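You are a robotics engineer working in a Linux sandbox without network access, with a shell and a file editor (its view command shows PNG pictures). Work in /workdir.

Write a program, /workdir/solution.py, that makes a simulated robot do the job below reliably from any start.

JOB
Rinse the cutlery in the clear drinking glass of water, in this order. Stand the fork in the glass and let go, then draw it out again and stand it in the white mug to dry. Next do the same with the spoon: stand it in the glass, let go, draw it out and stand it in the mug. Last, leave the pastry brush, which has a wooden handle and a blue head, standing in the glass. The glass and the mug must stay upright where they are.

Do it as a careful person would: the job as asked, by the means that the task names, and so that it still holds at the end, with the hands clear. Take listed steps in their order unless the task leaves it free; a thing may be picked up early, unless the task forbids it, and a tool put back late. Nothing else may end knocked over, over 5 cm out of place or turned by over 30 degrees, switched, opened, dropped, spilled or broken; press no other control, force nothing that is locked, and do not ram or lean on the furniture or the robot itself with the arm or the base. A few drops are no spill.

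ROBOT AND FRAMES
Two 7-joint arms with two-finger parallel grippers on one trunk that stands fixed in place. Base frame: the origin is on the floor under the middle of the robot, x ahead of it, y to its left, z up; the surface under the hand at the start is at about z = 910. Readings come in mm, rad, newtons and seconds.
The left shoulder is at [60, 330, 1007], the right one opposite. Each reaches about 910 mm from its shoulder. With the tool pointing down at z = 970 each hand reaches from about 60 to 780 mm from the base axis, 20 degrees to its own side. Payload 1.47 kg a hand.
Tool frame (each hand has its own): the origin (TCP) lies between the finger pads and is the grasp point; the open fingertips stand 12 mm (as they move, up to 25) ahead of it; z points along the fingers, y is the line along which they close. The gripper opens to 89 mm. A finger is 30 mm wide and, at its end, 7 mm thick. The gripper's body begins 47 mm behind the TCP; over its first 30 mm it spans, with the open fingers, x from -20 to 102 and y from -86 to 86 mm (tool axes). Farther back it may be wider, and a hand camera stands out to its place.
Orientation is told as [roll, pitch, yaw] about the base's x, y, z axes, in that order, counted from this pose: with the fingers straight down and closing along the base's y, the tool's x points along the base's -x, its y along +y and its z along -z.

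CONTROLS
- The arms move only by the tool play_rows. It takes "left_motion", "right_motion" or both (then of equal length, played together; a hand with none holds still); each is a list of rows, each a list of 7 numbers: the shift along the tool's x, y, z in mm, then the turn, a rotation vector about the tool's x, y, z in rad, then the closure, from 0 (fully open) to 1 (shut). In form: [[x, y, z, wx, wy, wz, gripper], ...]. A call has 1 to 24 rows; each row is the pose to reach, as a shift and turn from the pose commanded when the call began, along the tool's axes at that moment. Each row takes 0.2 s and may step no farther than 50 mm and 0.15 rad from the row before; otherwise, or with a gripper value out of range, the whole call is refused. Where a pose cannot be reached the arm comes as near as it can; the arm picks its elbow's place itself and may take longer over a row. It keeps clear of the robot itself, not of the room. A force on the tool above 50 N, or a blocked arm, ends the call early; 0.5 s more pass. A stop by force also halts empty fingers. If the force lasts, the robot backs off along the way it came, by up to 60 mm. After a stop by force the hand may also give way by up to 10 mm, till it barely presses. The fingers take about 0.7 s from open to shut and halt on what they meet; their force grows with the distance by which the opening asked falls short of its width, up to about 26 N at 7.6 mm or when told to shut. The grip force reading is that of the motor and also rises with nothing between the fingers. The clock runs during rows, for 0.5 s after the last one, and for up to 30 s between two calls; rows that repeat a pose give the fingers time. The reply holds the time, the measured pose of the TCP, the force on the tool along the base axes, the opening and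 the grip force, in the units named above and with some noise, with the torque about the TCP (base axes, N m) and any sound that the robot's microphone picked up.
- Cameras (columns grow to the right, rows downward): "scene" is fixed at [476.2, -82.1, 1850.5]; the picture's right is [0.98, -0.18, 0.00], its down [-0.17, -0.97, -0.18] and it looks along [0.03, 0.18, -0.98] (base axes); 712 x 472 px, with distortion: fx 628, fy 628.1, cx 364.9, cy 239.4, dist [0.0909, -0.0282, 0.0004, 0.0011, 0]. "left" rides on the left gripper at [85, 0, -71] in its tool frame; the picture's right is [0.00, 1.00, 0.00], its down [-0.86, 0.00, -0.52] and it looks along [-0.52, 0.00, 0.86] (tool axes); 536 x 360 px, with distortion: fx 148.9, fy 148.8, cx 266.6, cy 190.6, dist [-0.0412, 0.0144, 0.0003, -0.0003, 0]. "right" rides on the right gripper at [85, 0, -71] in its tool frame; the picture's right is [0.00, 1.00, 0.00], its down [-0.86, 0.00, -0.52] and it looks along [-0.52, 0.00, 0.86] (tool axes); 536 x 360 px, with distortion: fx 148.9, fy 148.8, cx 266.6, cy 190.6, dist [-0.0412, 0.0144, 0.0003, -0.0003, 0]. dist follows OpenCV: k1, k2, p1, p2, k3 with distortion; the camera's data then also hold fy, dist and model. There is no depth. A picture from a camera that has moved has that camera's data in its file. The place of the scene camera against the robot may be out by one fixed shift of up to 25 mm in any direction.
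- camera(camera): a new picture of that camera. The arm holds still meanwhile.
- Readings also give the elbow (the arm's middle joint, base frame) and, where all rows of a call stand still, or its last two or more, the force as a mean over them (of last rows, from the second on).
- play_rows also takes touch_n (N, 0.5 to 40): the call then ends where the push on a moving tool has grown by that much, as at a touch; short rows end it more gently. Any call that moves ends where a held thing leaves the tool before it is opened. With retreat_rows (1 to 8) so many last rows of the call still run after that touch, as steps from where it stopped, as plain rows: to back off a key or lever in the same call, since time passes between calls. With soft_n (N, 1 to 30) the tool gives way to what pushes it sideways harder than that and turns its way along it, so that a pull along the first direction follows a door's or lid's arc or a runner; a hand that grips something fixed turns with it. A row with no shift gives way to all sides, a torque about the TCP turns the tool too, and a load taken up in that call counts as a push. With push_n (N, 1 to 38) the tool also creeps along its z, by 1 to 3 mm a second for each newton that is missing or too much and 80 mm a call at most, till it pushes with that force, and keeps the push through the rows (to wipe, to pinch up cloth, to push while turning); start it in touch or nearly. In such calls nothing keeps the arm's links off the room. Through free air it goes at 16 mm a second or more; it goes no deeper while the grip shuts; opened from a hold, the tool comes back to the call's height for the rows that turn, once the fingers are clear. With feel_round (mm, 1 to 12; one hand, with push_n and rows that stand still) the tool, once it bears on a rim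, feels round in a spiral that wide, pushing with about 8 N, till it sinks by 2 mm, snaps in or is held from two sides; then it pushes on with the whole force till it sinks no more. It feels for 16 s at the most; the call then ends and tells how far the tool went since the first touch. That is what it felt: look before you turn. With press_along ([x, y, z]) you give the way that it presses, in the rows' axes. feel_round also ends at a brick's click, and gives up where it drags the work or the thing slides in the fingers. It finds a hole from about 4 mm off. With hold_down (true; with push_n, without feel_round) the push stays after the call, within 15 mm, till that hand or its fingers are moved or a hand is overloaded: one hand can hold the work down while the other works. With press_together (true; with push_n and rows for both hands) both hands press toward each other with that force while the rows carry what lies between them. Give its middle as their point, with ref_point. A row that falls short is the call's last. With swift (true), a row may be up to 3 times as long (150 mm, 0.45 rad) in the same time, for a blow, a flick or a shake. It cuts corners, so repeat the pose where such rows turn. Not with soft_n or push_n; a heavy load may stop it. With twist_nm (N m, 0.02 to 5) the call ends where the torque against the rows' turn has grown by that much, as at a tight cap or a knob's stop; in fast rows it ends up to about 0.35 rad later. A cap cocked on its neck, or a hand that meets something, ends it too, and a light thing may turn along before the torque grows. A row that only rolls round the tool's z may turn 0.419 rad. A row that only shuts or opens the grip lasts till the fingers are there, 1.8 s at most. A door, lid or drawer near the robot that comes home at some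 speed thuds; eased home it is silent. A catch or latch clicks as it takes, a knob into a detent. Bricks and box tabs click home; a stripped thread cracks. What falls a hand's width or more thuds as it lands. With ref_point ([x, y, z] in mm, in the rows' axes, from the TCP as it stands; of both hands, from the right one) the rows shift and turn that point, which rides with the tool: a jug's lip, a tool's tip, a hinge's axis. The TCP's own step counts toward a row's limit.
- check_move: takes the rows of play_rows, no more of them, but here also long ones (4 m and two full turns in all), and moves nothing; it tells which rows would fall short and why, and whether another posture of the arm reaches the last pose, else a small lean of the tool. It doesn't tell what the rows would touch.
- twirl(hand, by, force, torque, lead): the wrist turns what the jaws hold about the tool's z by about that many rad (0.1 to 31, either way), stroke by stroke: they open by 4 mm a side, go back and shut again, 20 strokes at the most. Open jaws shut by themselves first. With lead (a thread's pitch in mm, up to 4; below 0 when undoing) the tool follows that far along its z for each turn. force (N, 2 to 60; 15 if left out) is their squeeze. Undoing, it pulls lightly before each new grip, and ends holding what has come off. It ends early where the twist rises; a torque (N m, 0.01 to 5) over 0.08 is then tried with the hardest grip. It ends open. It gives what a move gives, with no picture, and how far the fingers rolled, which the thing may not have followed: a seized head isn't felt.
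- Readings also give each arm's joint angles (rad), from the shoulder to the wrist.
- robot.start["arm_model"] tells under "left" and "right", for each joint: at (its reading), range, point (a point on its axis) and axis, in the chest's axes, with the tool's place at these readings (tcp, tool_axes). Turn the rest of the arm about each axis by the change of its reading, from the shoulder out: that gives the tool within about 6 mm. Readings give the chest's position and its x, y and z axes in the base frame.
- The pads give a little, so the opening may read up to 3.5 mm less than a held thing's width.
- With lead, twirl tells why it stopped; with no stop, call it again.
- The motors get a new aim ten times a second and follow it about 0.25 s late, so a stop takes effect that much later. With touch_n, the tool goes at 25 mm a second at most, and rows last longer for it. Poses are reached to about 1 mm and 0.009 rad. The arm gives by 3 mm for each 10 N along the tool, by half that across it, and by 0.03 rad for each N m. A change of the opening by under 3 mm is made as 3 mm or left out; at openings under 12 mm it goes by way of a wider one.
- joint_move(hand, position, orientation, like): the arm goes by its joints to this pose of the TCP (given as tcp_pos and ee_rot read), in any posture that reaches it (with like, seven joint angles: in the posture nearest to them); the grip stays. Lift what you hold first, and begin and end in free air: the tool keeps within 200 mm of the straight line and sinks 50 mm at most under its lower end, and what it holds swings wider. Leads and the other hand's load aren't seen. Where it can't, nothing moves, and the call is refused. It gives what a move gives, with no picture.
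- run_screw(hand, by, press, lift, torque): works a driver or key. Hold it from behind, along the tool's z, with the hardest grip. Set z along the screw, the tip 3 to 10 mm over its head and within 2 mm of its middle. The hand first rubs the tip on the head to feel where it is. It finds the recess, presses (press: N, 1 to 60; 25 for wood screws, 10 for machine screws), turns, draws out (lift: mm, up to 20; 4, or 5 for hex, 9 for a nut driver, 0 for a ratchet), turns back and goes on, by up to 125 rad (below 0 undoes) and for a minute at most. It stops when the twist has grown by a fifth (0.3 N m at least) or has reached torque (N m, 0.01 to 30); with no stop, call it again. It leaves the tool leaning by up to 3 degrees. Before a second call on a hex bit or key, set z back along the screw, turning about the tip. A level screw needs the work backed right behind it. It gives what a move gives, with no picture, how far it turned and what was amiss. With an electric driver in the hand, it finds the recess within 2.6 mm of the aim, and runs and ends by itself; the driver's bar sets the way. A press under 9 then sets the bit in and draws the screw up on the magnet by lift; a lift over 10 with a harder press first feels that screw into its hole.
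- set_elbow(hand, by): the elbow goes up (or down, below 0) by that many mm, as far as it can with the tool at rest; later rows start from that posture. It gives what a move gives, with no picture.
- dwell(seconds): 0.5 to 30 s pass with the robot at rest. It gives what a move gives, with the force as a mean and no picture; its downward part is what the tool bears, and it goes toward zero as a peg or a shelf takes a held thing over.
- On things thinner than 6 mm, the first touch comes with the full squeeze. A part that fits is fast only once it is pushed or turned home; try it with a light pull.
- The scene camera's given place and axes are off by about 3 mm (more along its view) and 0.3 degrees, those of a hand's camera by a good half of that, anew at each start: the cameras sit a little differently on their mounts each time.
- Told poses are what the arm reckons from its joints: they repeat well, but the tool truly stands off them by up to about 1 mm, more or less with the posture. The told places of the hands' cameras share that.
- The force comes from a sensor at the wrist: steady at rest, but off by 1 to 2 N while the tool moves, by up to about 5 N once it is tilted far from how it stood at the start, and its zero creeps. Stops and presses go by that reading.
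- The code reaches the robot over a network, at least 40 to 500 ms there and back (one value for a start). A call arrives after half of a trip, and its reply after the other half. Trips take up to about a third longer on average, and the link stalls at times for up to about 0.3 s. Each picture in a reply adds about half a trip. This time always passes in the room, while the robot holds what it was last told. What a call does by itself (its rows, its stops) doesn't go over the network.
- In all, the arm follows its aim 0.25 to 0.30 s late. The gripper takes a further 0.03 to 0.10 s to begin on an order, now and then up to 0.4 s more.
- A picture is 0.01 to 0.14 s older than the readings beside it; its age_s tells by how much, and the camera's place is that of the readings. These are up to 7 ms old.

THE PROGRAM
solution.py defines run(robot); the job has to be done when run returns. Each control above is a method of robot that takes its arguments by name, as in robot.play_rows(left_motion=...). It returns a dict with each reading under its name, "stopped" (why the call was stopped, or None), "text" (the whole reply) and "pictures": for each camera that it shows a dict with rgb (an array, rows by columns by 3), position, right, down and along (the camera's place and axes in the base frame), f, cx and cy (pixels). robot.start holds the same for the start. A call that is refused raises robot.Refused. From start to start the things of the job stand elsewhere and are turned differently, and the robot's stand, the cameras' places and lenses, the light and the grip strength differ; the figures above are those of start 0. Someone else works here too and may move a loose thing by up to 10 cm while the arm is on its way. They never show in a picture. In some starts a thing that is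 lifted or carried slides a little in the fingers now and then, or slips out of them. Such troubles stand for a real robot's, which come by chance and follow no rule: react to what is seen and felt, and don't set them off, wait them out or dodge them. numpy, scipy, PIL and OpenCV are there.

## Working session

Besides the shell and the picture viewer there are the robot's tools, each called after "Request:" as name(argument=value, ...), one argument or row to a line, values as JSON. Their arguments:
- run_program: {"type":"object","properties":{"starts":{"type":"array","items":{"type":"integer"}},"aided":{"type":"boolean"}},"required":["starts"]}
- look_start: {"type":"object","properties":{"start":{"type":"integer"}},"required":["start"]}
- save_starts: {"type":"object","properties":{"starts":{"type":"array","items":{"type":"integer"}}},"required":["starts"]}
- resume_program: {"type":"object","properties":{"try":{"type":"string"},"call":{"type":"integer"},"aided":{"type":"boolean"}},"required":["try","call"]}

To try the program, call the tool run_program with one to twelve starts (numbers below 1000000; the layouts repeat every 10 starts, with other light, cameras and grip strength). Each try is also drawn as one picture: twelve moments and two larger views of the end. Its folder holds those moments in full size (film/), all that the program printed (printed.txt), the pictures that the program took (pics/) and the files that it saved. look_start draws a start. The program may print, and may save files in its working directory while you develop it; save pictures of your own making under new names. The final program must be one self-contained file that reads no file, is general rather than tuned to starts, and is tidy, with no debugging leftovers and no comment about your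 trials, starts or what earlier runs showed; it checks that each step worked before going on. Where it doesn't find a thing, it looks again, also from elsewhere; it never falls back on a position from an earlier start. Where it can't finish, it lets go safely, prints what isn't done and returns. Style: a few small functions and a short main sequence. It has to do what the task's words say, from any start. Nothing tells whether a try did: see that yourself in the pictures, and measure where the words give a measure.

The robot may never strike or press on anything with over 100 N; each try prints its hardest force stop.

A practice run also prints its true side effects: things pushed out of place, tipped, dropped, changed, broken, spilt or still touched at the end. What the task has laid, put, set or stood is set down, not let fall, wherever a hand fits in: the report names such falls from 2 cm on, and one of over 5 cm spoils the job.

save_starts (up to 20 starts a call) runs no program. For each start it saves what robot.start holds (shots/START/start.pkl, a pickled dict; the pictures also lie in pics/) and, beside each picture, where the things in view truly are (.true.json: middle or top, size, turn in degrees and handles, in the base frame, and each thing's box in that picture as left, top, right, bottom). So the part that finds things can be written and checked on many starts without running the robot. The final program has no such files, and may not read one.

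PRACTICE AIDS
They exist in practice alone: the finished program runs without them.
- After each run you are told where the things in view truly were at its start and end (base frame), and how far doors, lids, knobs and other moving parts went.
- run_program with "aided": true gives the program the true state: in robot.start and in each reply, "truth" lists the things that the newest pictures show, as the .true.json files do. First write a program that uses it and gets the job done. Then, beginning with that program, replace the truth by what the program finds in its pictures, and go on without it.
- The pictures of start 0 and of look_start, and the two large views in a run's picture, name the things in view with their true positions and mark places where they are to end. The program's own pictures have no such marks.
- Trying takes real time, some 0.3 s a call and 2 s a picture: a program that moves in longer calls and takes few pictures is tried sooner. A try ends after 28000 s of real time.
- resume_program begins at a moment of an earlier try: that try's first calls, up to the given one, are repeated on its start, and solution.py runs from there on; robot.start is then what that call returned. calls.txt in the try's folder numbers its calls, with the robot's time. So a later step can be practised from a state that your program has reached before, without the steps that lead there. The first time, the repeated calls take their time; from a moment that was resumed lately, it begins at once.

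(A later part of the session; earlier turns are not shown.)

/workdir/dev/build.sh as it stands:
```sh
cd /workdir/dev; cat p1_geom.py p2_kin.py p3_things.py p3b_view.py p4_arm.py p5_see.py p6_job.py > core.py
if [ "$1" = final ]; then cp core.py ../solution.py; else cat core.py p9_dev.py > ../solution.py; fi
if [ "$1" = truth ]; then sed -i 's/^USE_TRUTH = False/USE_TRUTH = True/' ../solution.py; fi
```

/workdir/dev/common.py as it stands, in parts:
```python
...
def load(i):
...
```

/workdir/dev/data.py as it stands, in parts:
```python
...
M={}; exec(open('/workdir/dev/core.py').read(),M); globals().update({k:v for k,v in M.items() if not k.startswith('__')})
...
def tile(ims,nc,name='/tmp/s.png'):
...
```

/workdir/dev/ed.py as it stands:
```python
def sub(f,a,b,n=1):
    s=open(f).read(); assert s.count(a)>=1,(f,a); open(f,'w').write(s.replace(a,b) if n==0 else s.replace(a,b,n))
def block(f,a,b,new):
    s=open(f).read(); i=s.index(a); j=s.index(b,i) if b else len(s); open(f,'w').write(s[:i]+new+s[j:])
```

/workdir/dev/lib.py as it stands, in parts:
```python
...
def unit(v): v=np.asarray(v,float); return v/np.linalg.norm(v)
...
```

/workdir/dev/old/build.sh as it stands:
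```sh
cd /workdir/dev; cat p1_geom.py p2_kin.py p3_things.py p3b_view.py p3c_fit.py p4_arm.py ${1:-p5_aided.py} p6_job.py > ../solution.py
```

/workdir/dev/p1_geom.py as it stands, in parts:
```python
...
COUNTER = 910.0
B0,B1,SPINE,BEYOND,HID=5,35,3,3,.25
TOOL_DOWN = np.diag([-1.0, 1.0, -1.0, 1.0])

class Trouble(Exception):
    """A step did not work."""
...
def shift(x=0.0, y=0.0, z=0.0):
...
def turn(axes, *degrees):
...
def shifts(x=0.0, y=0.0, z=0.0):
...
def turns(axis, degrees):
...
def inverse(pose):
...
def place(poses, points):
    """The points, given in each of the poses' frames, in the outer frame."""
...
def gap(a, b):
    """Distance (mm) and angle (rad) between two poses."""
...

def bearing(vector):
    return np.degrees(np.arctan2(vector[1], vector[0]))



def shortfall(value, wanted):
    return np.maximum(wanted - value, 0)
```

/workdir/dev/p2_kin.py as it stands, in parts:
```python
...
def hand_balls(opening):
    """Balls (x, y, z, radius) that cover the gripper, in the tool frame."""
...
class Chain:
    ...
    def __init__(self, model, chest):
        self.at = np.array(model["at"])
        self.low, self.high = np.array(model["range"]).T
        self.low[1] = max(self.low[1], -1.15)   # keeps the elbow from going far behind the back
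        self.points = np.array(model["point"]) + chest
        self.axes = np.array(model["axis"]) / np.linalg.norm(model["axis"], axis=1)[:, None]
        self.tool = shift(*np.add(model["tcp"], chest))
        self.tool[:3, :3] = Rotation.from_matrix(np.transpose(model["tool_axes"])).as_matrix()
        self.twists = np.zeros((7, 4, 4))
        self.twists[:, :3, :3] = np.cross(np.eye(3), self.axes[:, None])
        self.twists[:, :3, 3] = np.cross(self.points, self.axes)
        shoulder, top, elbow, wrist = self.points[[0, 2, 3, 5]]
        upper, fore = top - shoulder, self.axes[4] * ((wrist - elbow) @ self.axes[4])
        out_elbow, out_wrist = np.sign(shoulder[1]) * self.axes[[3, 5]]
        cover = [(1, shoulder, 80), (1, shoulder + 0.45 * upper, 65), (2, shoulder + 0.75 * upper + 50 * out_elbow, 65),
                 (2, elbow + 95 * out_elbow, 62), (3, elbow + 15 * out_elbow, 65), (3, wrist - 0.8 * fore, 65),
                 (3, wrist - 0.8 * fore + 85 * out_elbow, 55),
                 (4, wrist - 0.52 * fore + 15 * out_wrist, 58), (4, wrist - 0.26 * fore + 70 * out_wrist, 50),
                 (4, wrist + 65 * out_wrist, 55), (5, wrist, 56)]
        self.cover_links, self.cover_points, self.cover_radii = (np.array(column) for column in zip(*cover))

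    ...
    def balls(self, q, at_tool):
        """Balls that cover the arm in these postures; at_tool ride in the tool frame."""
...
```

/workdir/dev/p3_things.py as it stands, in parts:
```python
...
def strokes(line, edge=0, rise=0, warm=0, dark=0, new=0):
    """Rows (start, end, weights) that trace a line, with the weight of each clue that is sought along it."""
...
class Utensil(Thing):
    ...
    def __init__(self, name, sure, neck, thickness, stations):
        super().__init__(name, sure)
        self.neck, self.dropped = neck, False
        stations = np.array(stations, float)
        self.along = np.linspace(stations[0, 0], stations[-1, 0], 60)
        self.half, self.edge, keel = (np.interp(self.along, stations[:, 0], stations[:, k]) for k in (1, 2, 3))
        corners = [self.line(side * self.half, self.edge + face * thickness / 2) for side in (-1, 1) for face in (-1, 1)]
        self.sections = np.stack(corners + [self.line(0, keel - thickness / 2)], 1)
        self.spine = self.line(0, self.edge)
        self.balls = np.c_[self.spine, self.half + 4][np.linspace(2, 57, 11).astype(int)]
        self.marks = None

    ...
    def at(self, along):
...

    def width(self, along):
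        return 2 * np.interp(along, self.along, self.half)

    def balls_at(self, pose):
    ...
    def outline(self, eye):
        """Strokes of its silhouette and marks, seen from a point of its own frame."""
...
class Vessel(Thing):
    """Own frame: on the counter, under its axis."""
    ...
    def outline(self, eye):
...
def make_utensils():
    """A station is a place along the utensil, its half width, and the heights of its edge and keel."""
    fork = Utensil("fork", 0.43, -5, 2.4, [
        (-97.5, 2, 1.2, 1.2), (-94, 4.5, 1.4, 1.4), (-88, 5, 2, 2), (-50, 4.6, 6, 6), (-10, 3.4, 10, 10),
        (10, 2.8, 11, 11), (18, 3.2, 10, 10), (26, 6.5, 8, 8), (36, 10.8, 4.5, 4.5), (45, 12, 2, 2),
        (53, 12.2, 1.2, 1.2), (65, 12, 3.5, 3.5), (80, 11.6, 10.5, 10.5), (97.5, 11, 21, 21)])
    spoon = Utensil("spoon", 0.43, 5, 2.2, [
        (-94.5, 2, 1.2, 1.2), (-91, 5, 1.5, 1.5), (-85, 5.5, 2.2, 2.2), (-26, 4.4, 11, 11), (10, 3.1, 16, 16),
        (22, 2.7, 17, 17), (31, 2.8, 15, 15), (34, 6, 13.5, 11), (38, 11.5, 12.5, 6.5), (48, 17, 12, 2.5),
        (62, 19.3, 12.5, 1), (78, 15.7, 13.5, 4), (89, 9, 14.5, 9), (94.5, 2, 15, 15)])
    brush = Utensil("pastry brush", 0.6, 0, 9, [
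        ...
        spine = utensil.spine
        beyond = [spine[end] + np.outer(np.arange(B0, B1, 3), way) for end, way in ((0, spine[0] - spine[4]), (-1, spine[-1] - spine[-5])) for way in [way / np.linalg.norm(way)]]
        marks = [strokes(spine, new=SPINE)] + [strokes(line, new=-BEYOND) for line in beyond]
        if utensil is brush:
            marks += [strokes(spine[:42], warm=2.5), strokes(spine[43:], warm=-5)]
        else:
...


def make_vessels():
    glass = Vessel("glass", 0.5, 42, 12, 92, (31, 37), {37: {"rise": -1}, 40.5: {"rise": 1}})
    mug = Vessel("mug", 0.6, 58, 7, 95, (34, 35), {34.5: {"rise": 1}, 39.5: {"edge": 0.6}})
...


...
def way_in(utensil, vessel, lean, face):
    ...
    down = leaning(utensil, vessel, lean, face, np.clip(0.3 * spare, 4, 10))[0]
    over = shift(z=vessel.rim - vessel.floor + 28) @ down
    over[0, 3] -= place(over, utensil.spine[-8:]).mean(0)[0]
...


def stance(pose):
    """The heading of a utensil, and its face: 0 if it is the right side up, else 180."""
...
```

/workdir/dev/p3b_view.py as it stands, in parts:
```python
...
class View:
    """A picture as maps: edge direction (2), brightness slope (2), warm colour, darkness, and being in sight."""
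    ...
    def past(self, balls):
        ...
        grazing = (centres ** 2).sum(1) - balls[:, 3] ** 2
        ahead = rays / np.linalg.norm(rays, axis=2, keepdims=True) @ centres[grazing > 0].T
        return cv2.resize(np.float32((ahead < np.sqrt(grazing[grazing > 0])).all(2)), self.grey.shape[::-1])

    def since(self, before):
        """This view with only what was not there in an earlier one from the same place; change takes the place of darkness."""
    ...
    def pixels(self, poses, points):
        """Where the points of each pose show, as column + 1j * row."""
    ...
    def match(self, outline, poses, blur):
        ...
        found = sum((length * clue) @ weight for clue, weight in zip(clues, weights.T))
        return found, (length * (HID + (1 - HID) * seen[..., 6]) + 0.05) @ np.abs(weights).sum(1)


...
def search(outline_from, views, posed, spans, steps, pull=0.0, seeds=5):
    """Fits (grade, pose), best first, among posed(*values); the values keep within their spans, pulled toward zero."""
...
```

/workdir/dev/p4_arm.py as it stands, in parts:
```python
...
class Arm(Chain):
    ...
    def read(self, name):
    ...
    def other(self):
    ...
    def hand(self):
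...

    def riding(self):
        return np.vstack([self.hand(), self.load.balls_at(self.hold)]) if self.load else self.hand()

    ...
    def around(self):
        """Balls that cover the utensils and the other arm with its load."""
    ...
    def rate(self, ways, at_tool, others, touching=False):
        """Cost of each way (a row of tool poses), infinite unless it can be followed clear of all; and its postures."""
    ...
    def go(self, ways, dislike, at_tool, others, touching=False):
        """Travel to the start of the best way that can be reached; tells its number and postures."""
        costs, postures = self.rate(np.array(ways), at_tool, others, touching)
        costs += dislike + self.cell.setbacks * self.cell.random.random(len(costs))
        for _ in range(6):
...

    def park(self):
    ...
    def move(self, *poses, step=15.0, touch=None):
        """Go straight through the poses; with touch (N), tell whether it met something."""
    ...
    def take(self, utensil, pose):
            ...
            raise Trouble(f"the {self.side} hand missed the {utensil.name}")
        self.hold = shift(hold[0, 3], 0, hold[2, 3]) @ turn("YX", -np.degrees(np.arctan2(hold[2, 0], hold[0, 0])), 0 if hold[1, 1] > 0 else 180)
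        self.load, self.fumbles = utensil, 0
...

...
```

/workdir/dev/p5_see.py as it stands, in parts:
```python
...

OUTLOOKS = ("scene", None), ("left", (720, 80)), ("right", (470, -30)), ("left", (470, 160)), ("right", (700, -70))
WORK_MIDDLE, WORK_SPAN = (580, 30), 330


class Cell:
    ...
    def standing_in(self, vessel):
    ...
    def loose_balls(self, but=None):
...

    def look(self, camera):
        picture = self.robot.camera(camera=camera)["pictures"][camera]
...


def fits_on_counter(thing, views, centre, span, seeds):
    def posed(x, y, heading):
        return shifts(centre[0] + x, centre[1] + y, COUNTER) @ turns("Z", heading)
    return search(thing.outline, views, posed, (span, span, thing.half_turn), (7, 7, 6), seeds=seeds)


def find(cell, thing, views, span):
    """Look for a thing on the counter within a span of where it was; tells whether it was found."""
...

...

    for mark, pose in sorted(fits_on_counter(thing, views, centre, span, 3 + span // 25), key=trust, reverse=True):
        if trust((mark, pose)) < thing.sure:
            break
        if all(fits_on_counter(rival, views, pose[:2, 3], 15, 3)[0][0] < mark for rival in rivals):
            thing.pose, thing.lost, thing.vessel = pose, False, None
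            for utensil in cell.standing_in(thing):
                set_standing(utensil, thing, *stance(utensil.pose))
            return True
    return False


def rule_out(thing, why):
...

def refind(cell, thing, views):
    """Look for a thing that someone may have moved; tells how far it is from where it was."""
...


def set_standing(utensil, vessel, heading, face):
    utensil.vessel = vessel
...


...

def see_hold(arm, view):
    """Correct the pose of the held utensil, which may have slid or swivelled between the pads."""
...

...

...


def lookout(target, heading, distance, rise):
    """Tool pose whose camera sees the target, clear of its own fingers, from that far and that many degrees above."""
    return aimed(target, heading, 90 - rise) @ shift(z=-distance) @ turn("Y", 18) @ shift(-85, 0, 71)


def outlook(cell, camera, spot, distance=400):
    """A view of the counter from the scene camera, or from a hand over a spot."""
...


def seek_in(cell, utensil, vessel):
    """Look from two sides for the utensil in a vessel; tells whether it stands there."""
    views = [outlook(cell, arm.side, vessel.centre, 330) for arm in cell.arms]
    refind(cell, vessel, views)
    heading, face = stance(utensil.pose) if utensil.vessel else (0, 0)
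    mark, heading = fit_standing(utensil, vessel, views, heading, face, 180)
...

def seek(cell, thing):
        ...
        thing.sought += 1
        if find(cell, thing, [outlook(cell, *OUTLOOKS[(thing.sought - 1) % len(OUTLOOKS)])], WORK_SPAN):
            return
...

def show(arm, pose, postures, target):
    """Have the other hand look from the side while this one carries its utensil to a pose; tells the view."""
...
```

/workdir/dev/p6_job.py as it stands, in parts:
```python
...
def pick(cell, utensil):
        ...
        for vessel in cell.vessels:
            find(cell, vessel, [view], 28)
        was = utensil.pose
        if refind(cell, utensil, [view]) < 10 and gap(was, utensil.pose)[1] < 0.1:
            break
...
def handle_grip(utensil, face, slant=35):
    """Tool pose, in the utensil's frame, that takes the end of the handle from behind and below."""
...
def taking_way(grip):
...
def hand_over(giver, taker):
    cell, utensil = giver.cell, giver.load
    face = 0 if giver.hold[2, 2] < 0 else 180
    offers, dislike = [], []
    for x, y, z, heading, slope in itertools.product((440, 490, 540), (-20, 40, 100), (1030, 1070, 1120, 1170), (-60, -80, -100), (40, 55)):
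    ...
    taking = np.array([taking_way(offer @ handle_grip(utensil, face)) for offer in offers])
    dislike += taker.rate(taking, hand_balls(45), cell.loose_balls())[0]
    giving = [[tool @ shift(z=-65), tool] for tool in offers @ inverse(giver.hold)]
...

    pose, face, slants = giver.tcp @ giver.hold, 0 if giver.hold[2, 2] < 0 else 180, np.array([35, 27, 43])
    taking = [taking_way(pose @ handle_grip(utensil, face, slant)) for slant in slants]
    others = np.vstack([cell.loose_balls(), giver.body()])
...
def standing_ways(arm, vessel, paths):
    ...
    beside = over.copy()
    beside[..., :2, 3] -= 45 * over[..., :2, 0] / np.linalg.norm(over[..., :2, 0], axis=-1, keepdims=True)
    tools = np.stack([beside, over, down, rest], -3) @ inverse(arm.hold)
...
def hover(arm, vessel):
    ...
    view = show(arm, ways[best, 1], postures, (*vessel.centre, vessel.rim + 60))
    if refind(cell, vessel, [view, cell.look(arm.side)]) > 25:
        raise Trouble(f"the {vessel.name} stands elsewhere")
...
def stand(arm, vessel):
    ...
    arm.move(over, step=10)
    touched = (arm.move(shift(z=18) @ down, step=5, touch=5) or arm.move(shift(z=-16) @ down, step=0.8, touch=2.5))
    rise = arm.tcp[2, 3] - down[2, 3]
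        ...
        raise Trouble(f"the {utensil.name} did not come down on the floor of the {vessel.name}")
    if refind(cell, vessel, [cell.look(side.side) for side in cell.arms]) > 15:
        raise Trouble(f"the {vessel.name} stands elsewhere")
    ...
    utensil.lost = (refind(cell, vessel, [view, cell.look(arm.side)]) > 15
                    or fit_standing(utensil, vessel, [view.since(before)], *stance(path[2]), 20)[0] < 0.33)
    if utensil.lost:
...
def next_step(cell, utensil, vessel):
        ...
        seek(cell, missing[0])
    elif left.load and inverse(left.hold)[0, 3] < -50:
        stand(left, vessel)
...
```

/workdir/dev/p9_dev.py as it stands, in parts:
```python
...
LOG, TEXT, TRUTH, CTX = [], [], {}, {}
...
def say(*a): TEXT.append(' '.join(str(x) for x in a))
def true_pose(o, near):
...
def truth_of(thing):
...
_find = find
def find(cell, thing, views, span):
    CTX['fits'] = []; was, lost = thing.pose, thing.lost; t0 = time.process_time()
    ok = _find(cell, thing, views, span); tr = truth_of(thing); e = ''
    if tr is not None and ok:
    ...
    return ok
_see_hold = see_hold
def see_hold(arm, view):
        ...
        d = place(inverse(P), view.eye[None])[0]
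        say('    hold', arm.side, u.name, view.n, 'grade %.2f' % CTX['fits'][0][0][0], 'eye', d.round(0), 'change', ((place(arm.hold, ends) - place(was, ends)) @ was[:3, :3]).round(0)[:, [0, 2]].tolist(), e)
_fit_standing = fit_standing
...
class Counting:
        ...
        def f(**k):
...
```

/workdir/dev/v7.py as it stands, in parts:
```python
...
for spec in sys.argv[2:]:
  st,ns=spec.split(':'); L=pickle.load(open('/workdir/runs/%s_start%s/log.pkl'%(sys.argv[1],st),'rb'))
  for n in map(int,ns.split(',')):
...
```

```bash
cd /workdir/dev; cp -r /workdir/dev /tmp/dev_backup_015; cat > /tmp/e.py <<'EOF'
import sys; sys.path.insert(0,'/workdir/dev')
from ed import *
# --- inline tuning
sub('p1_geom.py','B0,B1,SPINE,BEYOND,HID=5,35,3,3,.25\n','')
sub('p1_geom.py','\n\n\n\ndef shortfall','\n\n\ndef shortfall')
sub('p1_geom.py','def bearing(vector):','''def unit(vectors):
    return vectors / np.linalg.norm(vectors, axis=-1, keepdims=True)


def climb(vector):
    """The turn about y that takes the x axis to the vector."""
    return turn("Y", -np.degrees(np.arctan2(vector[2], vector[0])))


def bearing(vector):''')
sub('p3b_view.py','(length * (HID + (1 - HID) * seen[..., 6]) + 0.05)','(length * (0.05 + 0.95 * seen[..., 6]) + 0.05)')
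sub('p3b_view.py','ahead = rays / np.linalg.norm(rays, axis=2, keepdims=True) @ centres','ahead = unit(rays) @ centres')
sub('p2_kin.py','np.array(model["axis"]) / np.linalg.norm(model["axis"], axis=1)[:, None]','unit(np.array(model["axis"]))')
block('p3_things.py','        beyond = [spine[end]','        if utensil is brush','''        marks = [strokes(spine, new=3)]
        marks += [strokes(spine[end] + np.outer(np.arange(3, 22, 3), unit(spine[end] - spine[inner])), new=-6)
                  for end, inner in ((0, 4), (-1, -5))]
''')
sub('p3_things.py','''        self.neck, self.dropped = neck, False
''','''        self.neck, self.thickness, self.dropped = neck, thickness, False
''')
sub('p3_things.py','''    def width(self, along):''','''    def rolled(self, along, degrees):
        """Its pose after a roll about its own course at that place."""
        course = shift(*self.at(along)) @ climb(self.at(along + 12) - self.at(along - 12))
        return course @ turn("X", degrees) @ inverse(course)

    def width(self, along):''')
sub('p3_things.py','Vessel("glass", 0.5,','Vessel("glass", 0.45,')
sub('p3_things.py','vessel.rim - vessel.floor + 28','vessel.rim - vessel.floor + 34')
sub('p4_arm.py','''turn("YX", -np.degrees(np.arctan2(hold[2, 0], hold[0, 0])), 0 if hold[1, 1] > 0 else 180)''','''climb(hold[:3, 0]) @ turn("X", 0 if hold[1, 1] > 0 else 180)''')
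sub('p4_arm.py','''    def riding(self):''','''    def gripped(self):
        """The place along the utensil that lies between the pads."""
        return inverse(self.hold)[0, 3]

    def riding(self):''')
sub('p4_arm.py','self.cell.setbacks * self.cell.random','min(self.cell.setbacks, 3) * self.cell.random')
# --- seeing
sub('p5_see.py','''OUTLOOKS = ("scene", None), ("left", (720, 80)), ("right", (470, -30)), ("left", (470, 160)), ("right", (700, -70))''',
'''OUTLOOKS = (("scene", None), ("scene", None), ("left", (720, 80)), ("right", (470, -30)),
            ("scene", None), ("left", (470, 160)), ("right", (700, -70)))''')
sub('p5_see.py','''            thing.pose, thing.lost, thing.vessel = pose, False, None
            for utensil in cell.standing_in(thing):
                set_standing(utensil, thing, *stance(utensil.pose))
            return True''','''            cell.note(thing, pose)
            return True''')
sub('p5_see.py','''    def look(self, camera):''','''    def note(self, thing, pose):
        """Note where a thing is on the counter; what stands in it goes with it."""
        thing.pose, thing.lost, thing.vessel = pose, False, None
        for utensil in self.standing_in(thing):
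            set_standing(utensil, thing, *stance(utensil.pose))

    def look(self, camera):''')
sub('p5_see.py','def find(cell, thing, views, span):','def find(cell, thing, view, span):')
sub('p5_see.py','def fits_on_counter(thing, views,','def fits_on_counter(thing, view,')
sub('p5_see.py','search(thing.outline, views, posed','search(thing.outline, [view], posed')
sub('p5_see.py','fits_on_counter(thing, views, centre, span, 3','fits_on_counter(thing, view, centre, span, 3')
sub('p5_see.py','fits_on_counter(rival, views,','fits_on_counter(rival, view,')
block('p5_see.py','def refind(','def set_standing','''def refind(cell, thing, *views):
    """Look for a thing that someone may have moved; tells how far it is from where it was."""
    was = thing.centre
    if not any(find(cell, thing, view, 125) for view in views):
        rule_out(thing, "not where it was")
    if len(views) > 1:
        fits = [fits_on_counter(thing, view, thing.centre, 7, 1)[0] for view in views]
        cell.note(thing, np.mean([pose for mark, pose in fits if mark > 0.5] or [thing.pose], 0))
    return np.linalg.norm(thing.centre - was)


''')
block('p5_see.py','def see_hold(','def lookout','''def likely_holds(arm):
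    """The hold as last known, also upside down after a fall; or rolled, if the opening tells so."""
    utensil, hold = arm.load, arm.hold
    by_its_faces = arm.read("gripper_width") < 1.3 * utensil.thickness + 1.5
    if by_its_faces != (abs(hold[1, 1]) < 0.7):
        return [hold @ utensil.rolled(arm.gripped(), degrees) for degrees in (-90, 90)]
    return [hold, hold @ shift(z=utensil.edge.max()) @ turn("X", 180)] if utensil.dropped else [hold]


def see_hold(arm, view):
    """Correct the pose of the held utensil, which may have slid or swivelled between the pads."""
    utensil, tool, fits = arm.load, arm.tcp, []
    for hold in likely_holds(arm):
        pads = climb(hold[:3, 0])

        def posed(along, across, swivel):
            return tool @ pads @ shifts(along, 0, across) @ turns("Y", swivel) @ inverse(pads) @ hold

        fits += search(utensil.outline, [view], posed, (65, 12, 60), (5, 4, 2), pull=0.15)
    mark, pose = max(fits, key=lambda fit: fit[0])
    if mark < 0.25 and arm.fumbles < 3:
        raise Trouble(f"the {utensil.name} does not show well in the {arm.side} hand")
    arm.hold, utensil.dropped = inverse(tool) @ pose, False


''')
block('p5_see.py','def outlook(','def seek_in','''def outlook(cell, camera, spot, distance=400, rises=(55, 70)):
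    """A view of the counter from the scene camera, or from a free hand over a spot."""
    if spot is not None and getattr(cell, camera).load:
        camera = getattr(cell, camera).other.side
    for arm in cell.arms:
        if arm.side != camera and not arm.load:
            arm.park()
    if spot is not None:
        arm = getattr(cell, camera)
        headings, rises = np.transpose(list(itertools.product(range(-45, 91, 15), rises)))
        ways = [[lookout((*spot, COUNTER + 40), -arm.outward * heading, distance, rise)] for heading, rise in zip(headings, rises)]
        arm.go(ways, abs(headings - 45) / 30, arm.hand(), arm.around())
    return cell.look(camera)


''')
sub('p5_see.py','''    views = [outlook(cell, arm.side, vessel.centre, 330) for arm in cell.arms]
    refind(cell, vessel, views)
''','''    views = [outlook(cell, arm.side, vessel.centre, 330, (35, 45)) for arm in cell.arms]
    refind(cell, vessel, *views)
    for view in views:
        view.clues = (1, 0, 1, 0, 0)
''')
sub('p5_see.py','[outlook(cell, *OUTLOOKS[(thing.sought - 1) % len(OUTLOOKS)])]','outlook(cell, *OUTLOOKS[(thing.sought - 1) % len(OUTLOOKS)])')
block('p5_see.py','def show(',None,'''def hidden(eyes, points, balls):
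    """For each eye, the share of the points that the balls hide."""
    rays, centres = points[:, None] - eyes[:, None, None], balls[:, :3] - eyes[:, None, None]
    share = np.clip((rays * centres).sum(-1) / (rays ** 2).sum(-1), 0, 1)
    return (np.linalg.norm(share[..., None] * rays - centres, axis=-1) < balls[:, 3]).any(2).mean(1)


def show(arm, pose, postures, target):
    """Have the other hand look from the side while this one carries its utensil to a pose; tells the view."""
    cell, helper = arm.cell, arm.other
    stands = np.array(list(itertools.product(range(-135, 136, 15), (200, 250, 310, 380), (24, 35, 48))))
    tools = np.array([lookout(target, *stand) for stand in stands])
    eyes, points = (tools @ HAND_CAMERA)[:, :3, 3], place(pose @ arm.hold, arm.load.spine[::5])
    along, _, across = (unit(eyes - points.mean(0)) @ (pose @ climb(arm.hold[:3, 0]))[:3, :3]).T
    dislike = (stands[:, 1] / 50 + abs(stands[:, 2] - 35) / 20 + 6 * along ** 2 + 16 * (abs(across) - 0.35) ** 2
               + 12 * hidden(eyes, points, arm.balls(postures[3], arm.hand())))
    busy = arm.balls(postures[::3], np.vstack([hand_balls(45), arm.load.balls_at(arm.hold)])).reshape(-1, 4)
    helper.go(tools[:, None], dislike, helper.hand(), np.vstack([cell.loose_balls(), busy]))
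    before = cell.look(helper.side)
    arm.move(pose)
    view = cell.look(helper.side)
    see_hold(arm, view.since(before))
    return view
''')
sub('p5_see.py','turn("Y", 18) @ shift(-85, 0, 71)','turn("Y", 18) @ inverse(HAND_CAMERA)')
sub('p5_see.py','WORK_MIDDLE, WORK_SPAN = (580, 30), 330\n','WORK_MIDDLE, WORK_SPAN = (580, 30), 330\nHAND_CAMERA = shift(85, 0, -71)\n')
# --- job
sub('p6_job.py','find(cell, vessel, [view], 28)','find(cell, vessel, view, 28)')
sub('p6_job.py','refind(cell, utensil, [view])','refind(cell, utensil, view)')
sub('p6_job.py','refind(cell, vessel, [view, cell.look(arm.side)])','refind(cell, vessel, view, cell.look(arm.side))',0)
sub('p6_job.py','refind(cell, vessel, [cell.look(side.side) for side in cell.arms])','refind(cell, vessel, cell.look(arm.other.side), cell.look(arm.side))')
sub('p6_job.py','shift(z=-16) @ down','shift(z=-26) @ down')
sub('p6_job.py','20)[0] < 0.33','20)[0] < 0.25')
sub('p6_job.py','inverse(left.hold)[0, 3] < -50','left.gripped() < -50')
sub('p6_job.py','45 * over[..., :2, 0] / np.linalg.norm(over[..., :2, 0], axis=-1, keepdims=True)','45 * unit(over[..., :2, 0])')
block('p6_job.py','    face = 0 if giver.hold[2, 2] < 0 else 180\n','    dislike += taker.rate','''    offers, taking, dislike = [], [], []
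    for x, y, z, heading, slope, face in itertools.product(
            (440, 490, 540), (-20, 40, 100), (1030, 1070, 1120, 1170), (-60, -80, -100), (40, 55), (0, 180)):
        offer = shift(x, y, z) @ turn("ZYX", heading, slope, face)
        if (offer @ inverse(giver.hold))[2, 2] < 0.3:
            offers.append(offer)
            taking.append(taking_way(offer @ handle_grip(utensil, face)))
            dislike.append(abs(x - 490) / 40 + abs(y - 40) / 60 + (z - 1030) / 50)
''')
sub('p6_job.py','taker.rate(taking,','taker.rate(np.array(taking),')
sub('p6_job.py','''    pose, face, slants = giver.tcp @ giver.hold, 0 if giver.hold[2, 2] < 0 else 180, np.array([35, 27, 43])
    taking = [taking_way(pose @ handle_grip(utensil, face, slant)) for slant in slants]''','''    pose, face, slants = giver.tcp @ giver.hold, stance(offers[best])[1], np.array([35, 27, 43])
    taking = [taking_way(pose @ handle_grip(utensil, face, slant)) for slant in slants]''')
# dev wrapper
sub('p9_dev.py','def find(cell, thing, views, span):','def find(cell, thing, view, span):\n    views = [view]')
sub('p9_dev.py','_find(cell, thing, views, span)','_find(cell, thing, view, span)')
EOF
python3 /tmp/e.py; cat fake.py
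```

```text
# kinematic stand-in for the robot, to check the planning offline
import sys,time,json,pickle,numpy as np,os
from common import load
src=open('/workdir/solution.py').read(); M={}; exec(src,M)
class Fake:
    class Refused(Exception): pass
    def __init__(s,i):
        s.start,t=load(i); s.truth=list(t.values()); s.C={h:M['Chain'](s.start['arm_model'][h],s.start['chest position']) for h in('left','right')}
        s.q={h:np.array(s.start[h+'_joint angles']) for h in s.C}; s.w={h:89 for h in s.C}; s.n=0
    def st(s,stop=None):
        r={'stopped':stop,'clock':0,'truth':s.truth,'pictures':s.start['pictures']}; s.n+=1
        for h in s.C:
            T=s.C[h].pose(s.q[h]); r[h+'_tcp_pos']=T[:3,3].round(1); r[h+'_ee_rot']=M['Rotation'].from_matrix((T@M['TOOL_DOWN'])[:3,:3]).as_euler('xyz'); r[h+'_joint angles']=s.q[h]; r[h+'_gripper_width']=max(s.w[h],9); r[h+'_force']=np.zeros(3)
        return r
    def camera(s,camera): return s.st()
    def joint_move(s,hand,position,orientation,like): s.q[hand]=np.array(like); return s.st()
    def play_rows(s,left_motion=None,right_motion=None,touch_n=None):
        h='left' if left_motion else 'right'; rows=np.array(left_motion or right_motion); T=s.C[h].pose(s.q[h]); hit=touch_n and touch_n<4
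        assert np.linalg.norm(np.diff(np.vstack([np.zeros(3),rows[:,3:6]]),axis=0),axis=1).max()<0.15
        for r in rows[:len(rows)*2//3 if hit else None]:
            D=M['shift'](*r[:3]); D[:3,:3]=M['Rotation'].from_rotvec(r[3:6]).as_matrix(); s.q[h]=s.C[h].solve((T@D)[None],s.q[h][None],8)[0][0]; s.w[h]=89*(1-r[6])
        return s.st('as much as was asked' if hit else None)
def find(cell,thing,views,span):
    if thing.pose is None or thing.lost:
        t=M['truth_of'](thing)
        thing.pose=M['shift'](*t,910) if isinstance(thing,M['Vessel']) else M['shift'](*t['centre'][:2],910)@M['turn']('Z',t['yaw'])
        if JIT: thing.pose=M['shift'](*JIT(thing))@thing.pose
    thing.lost=False; return True
JIT=None
M['find']=find; M['see_hold']=lambda a,v:0; M['fit_standing']=lambda *a:(1,a[3])
class V:
    def __init__(s,*a):pass
    def since(s,b): return s
M['View']=V
if __name__=='__main__':
  os.chdir('/tmp')
  for i in map(int,sys.argv[1:]):
    t=time.time(); f=Fake(i); print('== start',i); M['TEXT'].clear(); M['LOG'].clear(); M['TRUTH'].clear(); M['run'](f); print('calls',f.n,'cpu',round(time.time()-t,1),'no route',sum('NO ROUTE' in l for l in M['TEXT']))
    os.system(f'cp debug.txt debug{i}.txt')
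```

```bash
cd /workdir/dev; python3 - <<'EOF'
from ed import *
sub('p5_see.py','''        fits = [fits_on_counter(thing, view, thing.centre, 7, 1)[0] for view in views]
        cell.note(thing, np.mean([pose for mark, pose in fits if mark > 0.5] or [thing.pose], 0))
''','''        fits = [fits_on_counter(thing, view, thing.centre, 7, 1)[0] for view in views]
        centres = [pose[:2, 3] for mark, pose in fits if mark > 0.5] or [thing.centre]
        cell.note(thing, shift(*np.mean(centres, 0), COUNTER))
''')
sub('t23.py','[v],t','v,t',0)
EOF
sh build.sh; export OMP_NUM_THREADS=1; (python3 t23.py '014*' > /tmp/o23.txt &) ; python3 fake.py 0 1 2 3 4 5 6 7 8 9; cat /tmp/o23.txt
```

```text
== start 0
Traceback (most recent call last):
  File "<string>", line 1253, in run
  File "<string>", line 1135, in run
  File "<string>", line 1113, in bring
  File "<string>", line 1100, in attempt
  File "<string>", line 1086, in next_step
  File "<string>", line 1207, in g
  File "<string>", line 1025, in stand
  File "<string>", line 1015, in hover
  File "<string>", line 771, in refind
  File "<string>", line 737, in fits_on_counter
  File "<string>", line 1171, in search
  File "<string>", line 435, in search
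  File "<string>", line 430, in judge
  File "<string>", line 419, in grade
AttributeError: 'V' object has no attribute 'eye'

calls 66 cpu 3.0 no route 0
== start 1
Traceback (most recent call last):
  File "<string>", line 1253, in run
  File "<string>", line 1135, in run
  File "<string>", line 1113, in bring
  File "<string>", line 1100, in attempt
  File "<string>", line 1086, in next_step
  File "<string>", line 1207, in g
  File "<string>", line 1025, in stand
  File "<string>", line 1015, in hover
  File "<string>", line 771, in refind
  File "<string>", line 737, in fits_on_counter
  File "<string>", line 1171, in search
  File "<string>", line 435, in search
  File "<string>", line 430, in judge
  File "<string>", line 419, in grade
AttributeError: 'V' object has no attribute 'eye'

calls 66 cpu 3.5 no route 0
== start 2
Traceback (most recent call last):
  File "<string>", line 1253, in run
  File "<string>", line 1135, in run
  File "<string>", line 1113, in bring
  File "<string>", line 1100, in attempt
  File "<string>", line 1086, in next_step
  File "<string>", line 1207, in g
  File "<string>", line 1025, in stand
  File "<string>", line 1015, in hover
  File "<string>", line 771, in refind
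  File "<string>", line 737, in fits_on_counter
  File "<string>", line 1171, in search
  File "<string>", line 435, in search
  File "<string>", line 430, in judge
  File "<string>", line 419, in grade
AttributeError: 'V' object has no attribute 'eye'

calls 76 cpu 3.5 no route 0
== start 3
Traceback (most recent call last):
  File "<string>", line 1253, in run
  File "<string>", line 1135, in run
  File "<string>", line 1113, in bring
  File "<string>", line 1100, in attempt
  File "<string>", line 1086, in next_step
  File "<string>", line 1207, in g
  File "<string>", line 1025, in stand
  File "<string>", line 1015, in hover
  File "<string>", line 771, in refind
  File "<string>", line 737, in fits_on_counter
  File "<string>", line 1171, in search
  File "<string>", line 435, in search
  File "<string>", line 430, in judge
  File "<string>", line 419, in grade
AttributeError: 'V' object has no attribute 'eye'

calls 70 cpu 3.3 no route 0
== start 4
Traceback (most recent call last):
  File "<string>", line 1253, in run
  File "<string>", line 1135, in run
  File "<string>", line 1113, in bring
  File "<string>", line 1100, in attempt
  File "<string>", line 1086, in next_step
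  File "<string>", line 1207, in g
  File "<string>", line 1025, in stand
  File "<string>", line 1015, in hover
  File "<string>", line 771, in refind
  File "<string>", line 737, in fits_on_counter
  File "<string>", line 1171, in search
  File "<string>", line 435, in search
  File "<string>", line 430, in judge
  File "<string>", line 419, in grade
AttributeError: 'V' object has no attribute 'eye'

calls 73 cpu 3.5 no route 0
== start 5
Traceback (most recent call last):
  File "<string>", line 1253, in run
  File "<string>", line 1135, in run
  File "<string>", line 1113, in bring
  File "<string>", line 1100, in attempt
  File "<string>", line 1086, in next_step
  File "<string>", line 1207, in g
  File "<string>", line 1025, in stand
  File "<string>", line 1015, in hover
  File "<string>", line 771, in refind
  File "<string>", line 737, in fits_on_counter
  File "<string>", line 1171, in search
  File "<string>", line 435, in search
  File "<string>", line 430, in judge
  File "<string>", line 419, in grade
AttributeError: 'V' object has no attribute 'eye'

calls 79 cpu 3.4 no route 0
== start 6
Traceback (most recent call last):
  File "<string>", line 1253, in run
  File "<string>", line 1135, in run
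  File "<string>", line 1113, in bring
  File "<string>", line 1100, in attempt
  File "<string>", line 1086, in next_step
  File "<string>", line 1207, in g
  File "<string>", line 1025, in stand
  File "<string>", line 1015, in hover
  File "<string>", line 771, in refind
  File "<string>", line 737, in fits_on_counter
  File "<string>", line 1171, in search
  File "<string>", line 435, in search
  File "<string>", line 430, in judge
  File "<string>", line 419, in grade
AttributeError: 'V' object has no attribute 'eye'

calls 75 cpu 3.6 no route 0
== start 7
Traceback (most recent call last):
  File "<string>", line 1253, in run
  File "<string>", line 1135, in run
  File "<string>", line 1113, in bring
  File "<string>", line 1100, in attempt
  File "<string>", line 1086, in next_step
  File "<string>", line 1207, in g
  File "<string>", line 1025, in stand
  File "<string>", line 1015, in hover
  File "<string>", line 771, in refind
  File "<string>", line 737, in fits_on_counter
  File "<string>", line 1171, in search
  File "<string>", line 435, in search
  File "<string>", line 430, in judge
  File "<string>", line 419, in grade
AttributeError: 'V' object has no attribute 'eye'

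calls 72 cpu 3.1 no route 0
== start 8
Traceback (most recent call last):
  File "<string>", line 1253, in run
  File "<string>", line 1135, in run
  File "<string>", line 1113, in bring
  File "<string>", line 1100, in attempt
  File "<string>", line 1086, in next_step
  File "<string>", line 1207, in g
  File "<string>", line 1025, in stand
  File "<string>", line 1015, in hover
  File "<string>", line 771, in refind
  File "<string>", line 737, in fits_on_counter
  File "<string>", line 1171, in search
  File "<string>", line 435, in search
  File "<string>", line 430, in judge
  File "<string>", line 419, in grade
AttributeError: 'V' object has no attribute 'eye'

calls 72 cpu 3.3 no route 0
== start 9
Traceback (most recent call last):
  File "<string>", line 1253, in run
  File "<string>", line 1135, in run
  File "<string>", line 1113, in bring
  File "<string>", line 1100, in attempt
  File "<string>", line 1086, in next_step
  File "<string>", line 1207, in g
  File "<string>", line 1025, in stand
  File "<string>", line 1015, in hover
  File "<string>", line 771, in refind
  File "<string>", line 737, in fits_on_counter
  File "<string>", line 1171, in search
  File "<string>", line 435, in search
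  File "<string>", line 430, in judge
  File "<string>", line 419, in grade
AttributeError: 'V' object has no attribute 'eye'

calls 69 cpu 3.4 no route 0
```

```bash
cd /workdir/dev; sed -i "s/^M\['find'\]=find;/M['fits_on_counter']=lambda *a:[(0,None)]; M['find']=find;/" fake.py; export OMP_NUM_THREADS=1; python3 fake.py 0 1 2 3 4 5 6 7 8 9 2>&1 | tail -30; cat /tmp/o23.txt
```

```text
== start 0
calls 276 cpu 12.3 no route 0
== start 1
calls 282 cpu 14.4 no route 0
== start 2
calls 298 cpu 13.0 no route 1
== start 3
calls 297 cpu 13.6 no route 1
== start 4
calls 290 cpu 12.0 no route 1
== start 5
calls 309 cpu 15.7 no route 2
== start 6
calls 312 cpu 13.7 no route 2
== start 7
calls 304 cpu 12.9 no route 1
== start 8
calls 305 cpu 14.9 no route 2
== start 9
calls 287 cpu 13.2 no route 0
glass 129
  helper grade [0.38 0.54 0.68 0.74] false [0.22 0.32 0.4 ] margin min 0.19
     n 127 along -1.0 1.6 side 0.1 1.5 max [4.04 3.35]
  own grade [0.2  0.34 0.53 0.69] false [0.31 0.43 0.54] margin min -0.09
     n 102 along -0.5 1.4 side 1.3 1.5 max [3.72 4.66]
  mean of both rms 1.1 helper rms 2.4 own 2.5
mug 75
  helper grade [0.54 0.58 0.64 0.72] false [0.46 0.64 0.7 ] margin min -0.03
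     n 75 along -0.3 2.1 side 0.9 1.8 max [6.81 5.16]
  own grade [0.26 0.32 0.46 0.58] false [0.43 0.56 0.59] margin min -0.16
     n 51 along -0.1 2.3 side 0.9 1.9 max [5.55 5.41]
  mean of both rms 2.1 helper rms 3.3 own 3.1
[(('46', 34, 'glass'), np.float64(0.38), np.float64(0.19)), (('46', 62, 'glass'), np.float64(0.48), np.float64(0.18)), (('46', 64, 'glass'), np.float64(0.51), np.float64(0.16)), (('47', 69, 'glass'), np.float64(0.52), np.float64(0.21))]
```

```bash
cd /workdir/dev; python3 - <<'EOF'
from ed import *
block('p5_see.py','def refind(','def set_standing','''def refind(cell, vessel, views):
    """Look again for a vessel, widely in the first view and closely in all; tells how far it is from where it was."""
    was, found = vessel.centre, find(cell, vessel, views[0], NEAR_SPAN)
    fits = [fits_on_counter(vessel, view, vessel.centre, 7, 1)[0] for view in views]
    centres = [pose[:2, 3] for mark, pose in fits if mark > 0.5]
    if centres:
        cell.note(vessel, shift(*np.mean(centres, 0), COUNTER))
    elif not found:
        rule_out(vessel, "not where it was")
    return np.linalg.norm(vessel.centre - was)


''')
sub('p5_see.py','WORK_MIDDLE, WORK_SPAN = (580, 30), 330','WORK_MIDDLE, WORK_SPAN, NEAR_SPAN = (580, 30), 330, 125')
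sub('p5_see.py','refind(cell, vessel, *views)','refind(cell, vessel, views)')
sub('p6_job.py','refind(cell, vessel, view, cell.look(arm.side))','refind(cell, vessel, [view, cell.look(arm.side)])',0)
sub('p6_job.py','refind(cell, vessel, cell.look(arm.other.side), cell.look(arm.side))','refind(cell, vessel, [cell.look(arm.other.side), cell.look(arm.side)])')
sub('p6_job.py','''        if refind(cell, utensil, view) < 10 and gap(was, utensil.pose)[1] < 0.1:
            break
''','''        if not find(cell, utensil, view, NEAR_SPAN):
            rule_out(utensil, "not where it was")
        if np.less(gap(was, utensil.pose), (10, 0.1)).all():
            break
''')
sub('p9_dev.py','_see_hold = see_hold','''_refind = refind
def refind(cell, vessel, views):
    r = _refind(cell, vessel, views); tr = truth_of(vessel)
    LOG[views[0].n]['calls'].append(('refind', vessel.name, [v.n for v in views], vessel.centre))
    say('    refind', vessel.name, [round(float(f[0][0]), 2) for f in CTX['fits'][-2:]], 'moved %.0f' % r, 'err', (vessel.centre - tr).round(0) if tr is not None else '')
    return r
_see_hold = see_hold''')
sub('p9_dev.py',"'grade %.2f' % CTX['fits'][0][0][0], 'eye'","'grade', [round(float(f[0][0]), 2) for f in CTX['fits']], 'w', arm.read('gripper_width'), 'eye'")
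sub('fake.py',"lambda *a:[(0,None)]","lambda *a:[(0,None)]; M['CTX']['fits']=[]")
EOF
sh build.sh; cat > t24.py <<'EOF'
# replay see_hold on logged views with the present code
from data import *
import sys,multiprocessing as mp,types
cv2.setNumThreads(1)
def vw(l): return View(l['picture'],l['arms'])
def one(a):
    d,n,c,w,hold=a; L=pickle.load(open('/workdir/runs/%s/log.pkl'%d,'rb')); l=L[n]
    u={u.name:u for u in make_utensils()}[c[1]]
    arm=types.SimpleNamespace(load=u,hold=c[5] if hold is None else hold,tcp=c[4],fumbles=9,side=c[3],read=lambda k:w); arm.gripped=lambda:inverse(arm.hold)[0,3]
    G=[]; s0=M['search']
    def s(*a,**k): f=s0(*a,**k); G.append(f[0][0]); return f
    M['search']=s; see_hold(arm,vw(l).since(vw(L[c[2]]))); M['search']=s0
    P=c[4]@arm.hold; T=true_pose(l['truth'][c[1]],P); ends=u.spine[[5,-1]]
    return np.round(G,2),((place(P,ends)-place(T,ends))@T[:3,:3]).round(0).tolist(),(inverse(c[4])@T)[:3].round(2).tolist(),l['truth'][c[1]]
if __name__=='__main__':
    d=sys.argv[1]; L=pickle.load(open('/workdir/runs/%s/log.pkl'%d,'rb'))
    for n in map(int,sys.argv[3:]):
        c=[c for c in L[n]['calls'] if c[0]=='hold'][0]; print(one((d,n,c,float(sys.argv[2]),None)))
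EOF
python3 t24.py 014_start46 3 32 34; python3 v1.py 014 46:32,34
```

```text
(array([0.26, 0.24]), [[-16.0, 12.0, -59.0], [-50.0, -23.0, 26.0]], [[0.53, -0.24, 0.81, -16.3], [0.04, -0.95, -0.31, -0.01], [0.84, 0.2, -0.5, 33.49]], {'name': 'spoon', 'centre': [492.0, 45.0, 1030.0], 'size': [189.0, 39.0, 18.0], 'yaw': -62.0, 'tilt': 98, 'foot_top_z': [935.0, 1124.0], 'handles': [[487.0, 55.0, 1053.0]]})
(array([0.26, 0.26]), [[-25.0, -1.0, 41.0], [-32.0, -17.0, -16.0]], [[-0.86, -0.45, -0.24, -79.84], [-0.08, 0.59, -0.8, 27.04], [0.51, -0.67, -0.54, 81.5]], {'name': 'spoon', 'centre': [765.0, 153.0, 1076.0], 'size': [189.0, 39.0, 18.0], 'yaw': -84.0, 'tilt': 84, 'foot_top_z': [980.0, 1172.0], 'handles': [[765.0, 157.0, 1102.0]]})
```

View /tmp/s.png

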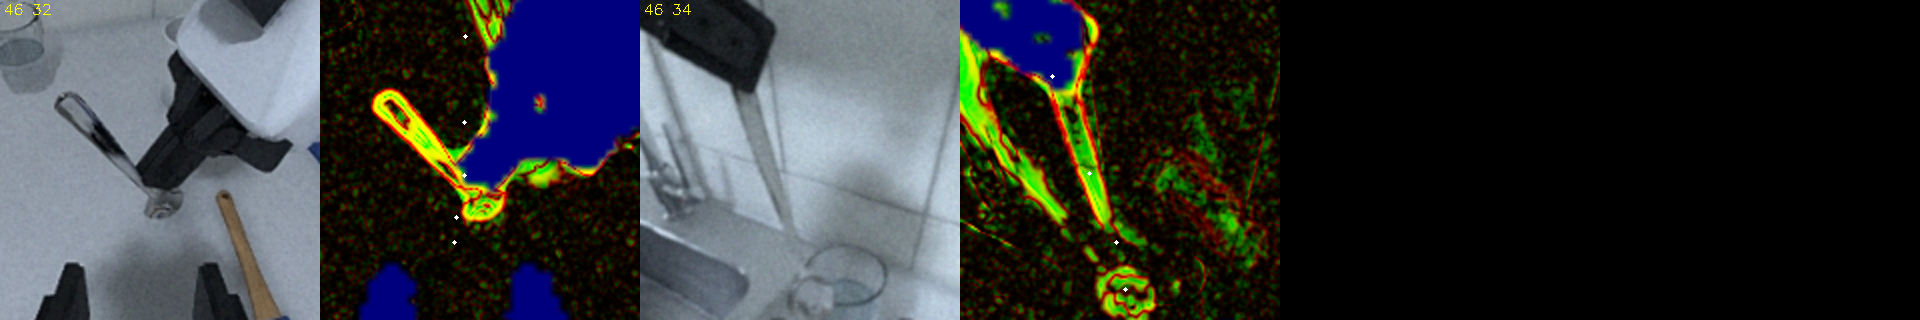

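```bash
cd /workdir/dev; cat > v8.py <<'EOF'
from data import *
import sys,types
def vw(l): return View(l['picture'],l['arms'])
ims=[]
for spec in sys.argv[2:]:
  st,w,ns=spec.split(':'); L=pickle.load(open('/workdir/runs/%s_start%s/log.pkl'%(sys.argv[1],st),'rb'))
  for n in map(int,ns.split(',')):
    l=L[n]; c=[c for c in l['calls'] if c[0]=='hold'][0]; u={u.name:u for u in make_utensils()}[c[1]]
    arm=types.SimpleNamespace(load=u,hold=c[5],tcp=c[4],fumbles=9,side=c[3],read=lambda k:float(w)); arm.gripped=lambda:inverse(arm.hold)[0,3]
    G=[]; s0=M['search']
    def s(*a,**k): f=s0(*a,**k); G.append(f[0]); return f
    v=vw(l); M['search']=s; see_hold(arm,v.since(vw(L[c[2]]))); M['search']=s0
    p=v.pixels((c[4]@c[5])[None],u.spine[[30]])[0,0]; r=75; k=480/2/r
    x0=int(np.clip(p.real-r,0,536-2*r)); y0=int(np.clip(p.imag-r,0,360-2*r))
    a=cv2.resize(l['picture']['rgb'][y0:y0+2*r,x0:x0+2*r],(480,480),interpolation=cv2.INTER_CUBIC); a=np.uint8(np.clip(a*(140/np.median(a)),0,255))
    t=l['truth'].get(c[1])
    for (g,P),col in zip(G,((255,0,0),(0,255,0))):
        b=a.copy(); o=u.outline(place(inverse(P),v.eye[None])[0]); o=o[o[:,6]>0]
        for p in v.pixels(P[None],o[:,:3])[0]: cv2.circle(b,(int((p.real-x0+.5)*k),int((p.imag-y0+.5)*k)),1,col,-1)
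        if t:
            for p in v.pixels(np.eye(4)[None],np.array([t['centre']]+t['handles']))[0]: cv2.circle(b,(int((p.real-x0+.5)*k),int((p.imag-y0+.5)*k)),3,(255,255,0),-1)
        cv2.putText(b,st+' %d %.2f'%(n,g),(3,14),0,.5,(255,255,0),1); ims.append(b)
        print(st,n,round(g,2),'centre',place(P,np.array([[0,0,9.]])).round(0),'x',P[:3,0].round(2),'z',P[:3,2].round(2),t and (t['centre'],t['yaw'],t['tilt'],t['handles']))
tile(ims,min(4,len(ims)))
EOF
python3 v8.py 014 46:3:32,34
```

```text
46 32 0.26 centre [[ 481.   57. 1064.]] x [-0.04 -0.49 -0.87] z [ 0.99  0.11 -0.11] ([492.0, 45.0, 1030.0], -62.0, 98, [[487.0, 55.0, 1053.0]])
46 32 0.24 centre [[ 493.   54. 1063.]] x [ 0.22 -0.57 -0.79] z [-0.96 -0.24 -0.1 ] ([492.0, 45.0, 1030.0], -62.0, 98, [[487.0, 55.0, 1053.0]])
46 34 0.26 centre [[ 772.  166. 1105.]] x [ 0.08 -0.21 -0.98] z [ 0.52  0.84 -0.14] ([765.0, 153.0, 1076.0], -84.0, 84, [[765.0, 157.0, 1102.0]])
46 34 0.26 centre [[ 780.  173. 1096.]] x [ 0.23  0.03 -0.97] z [-0.47 -0.87 -0.14] ([765.0, 153.0, 1076.0], -84.0, 84, [[765.0, 157.0, 1102.0]])
```

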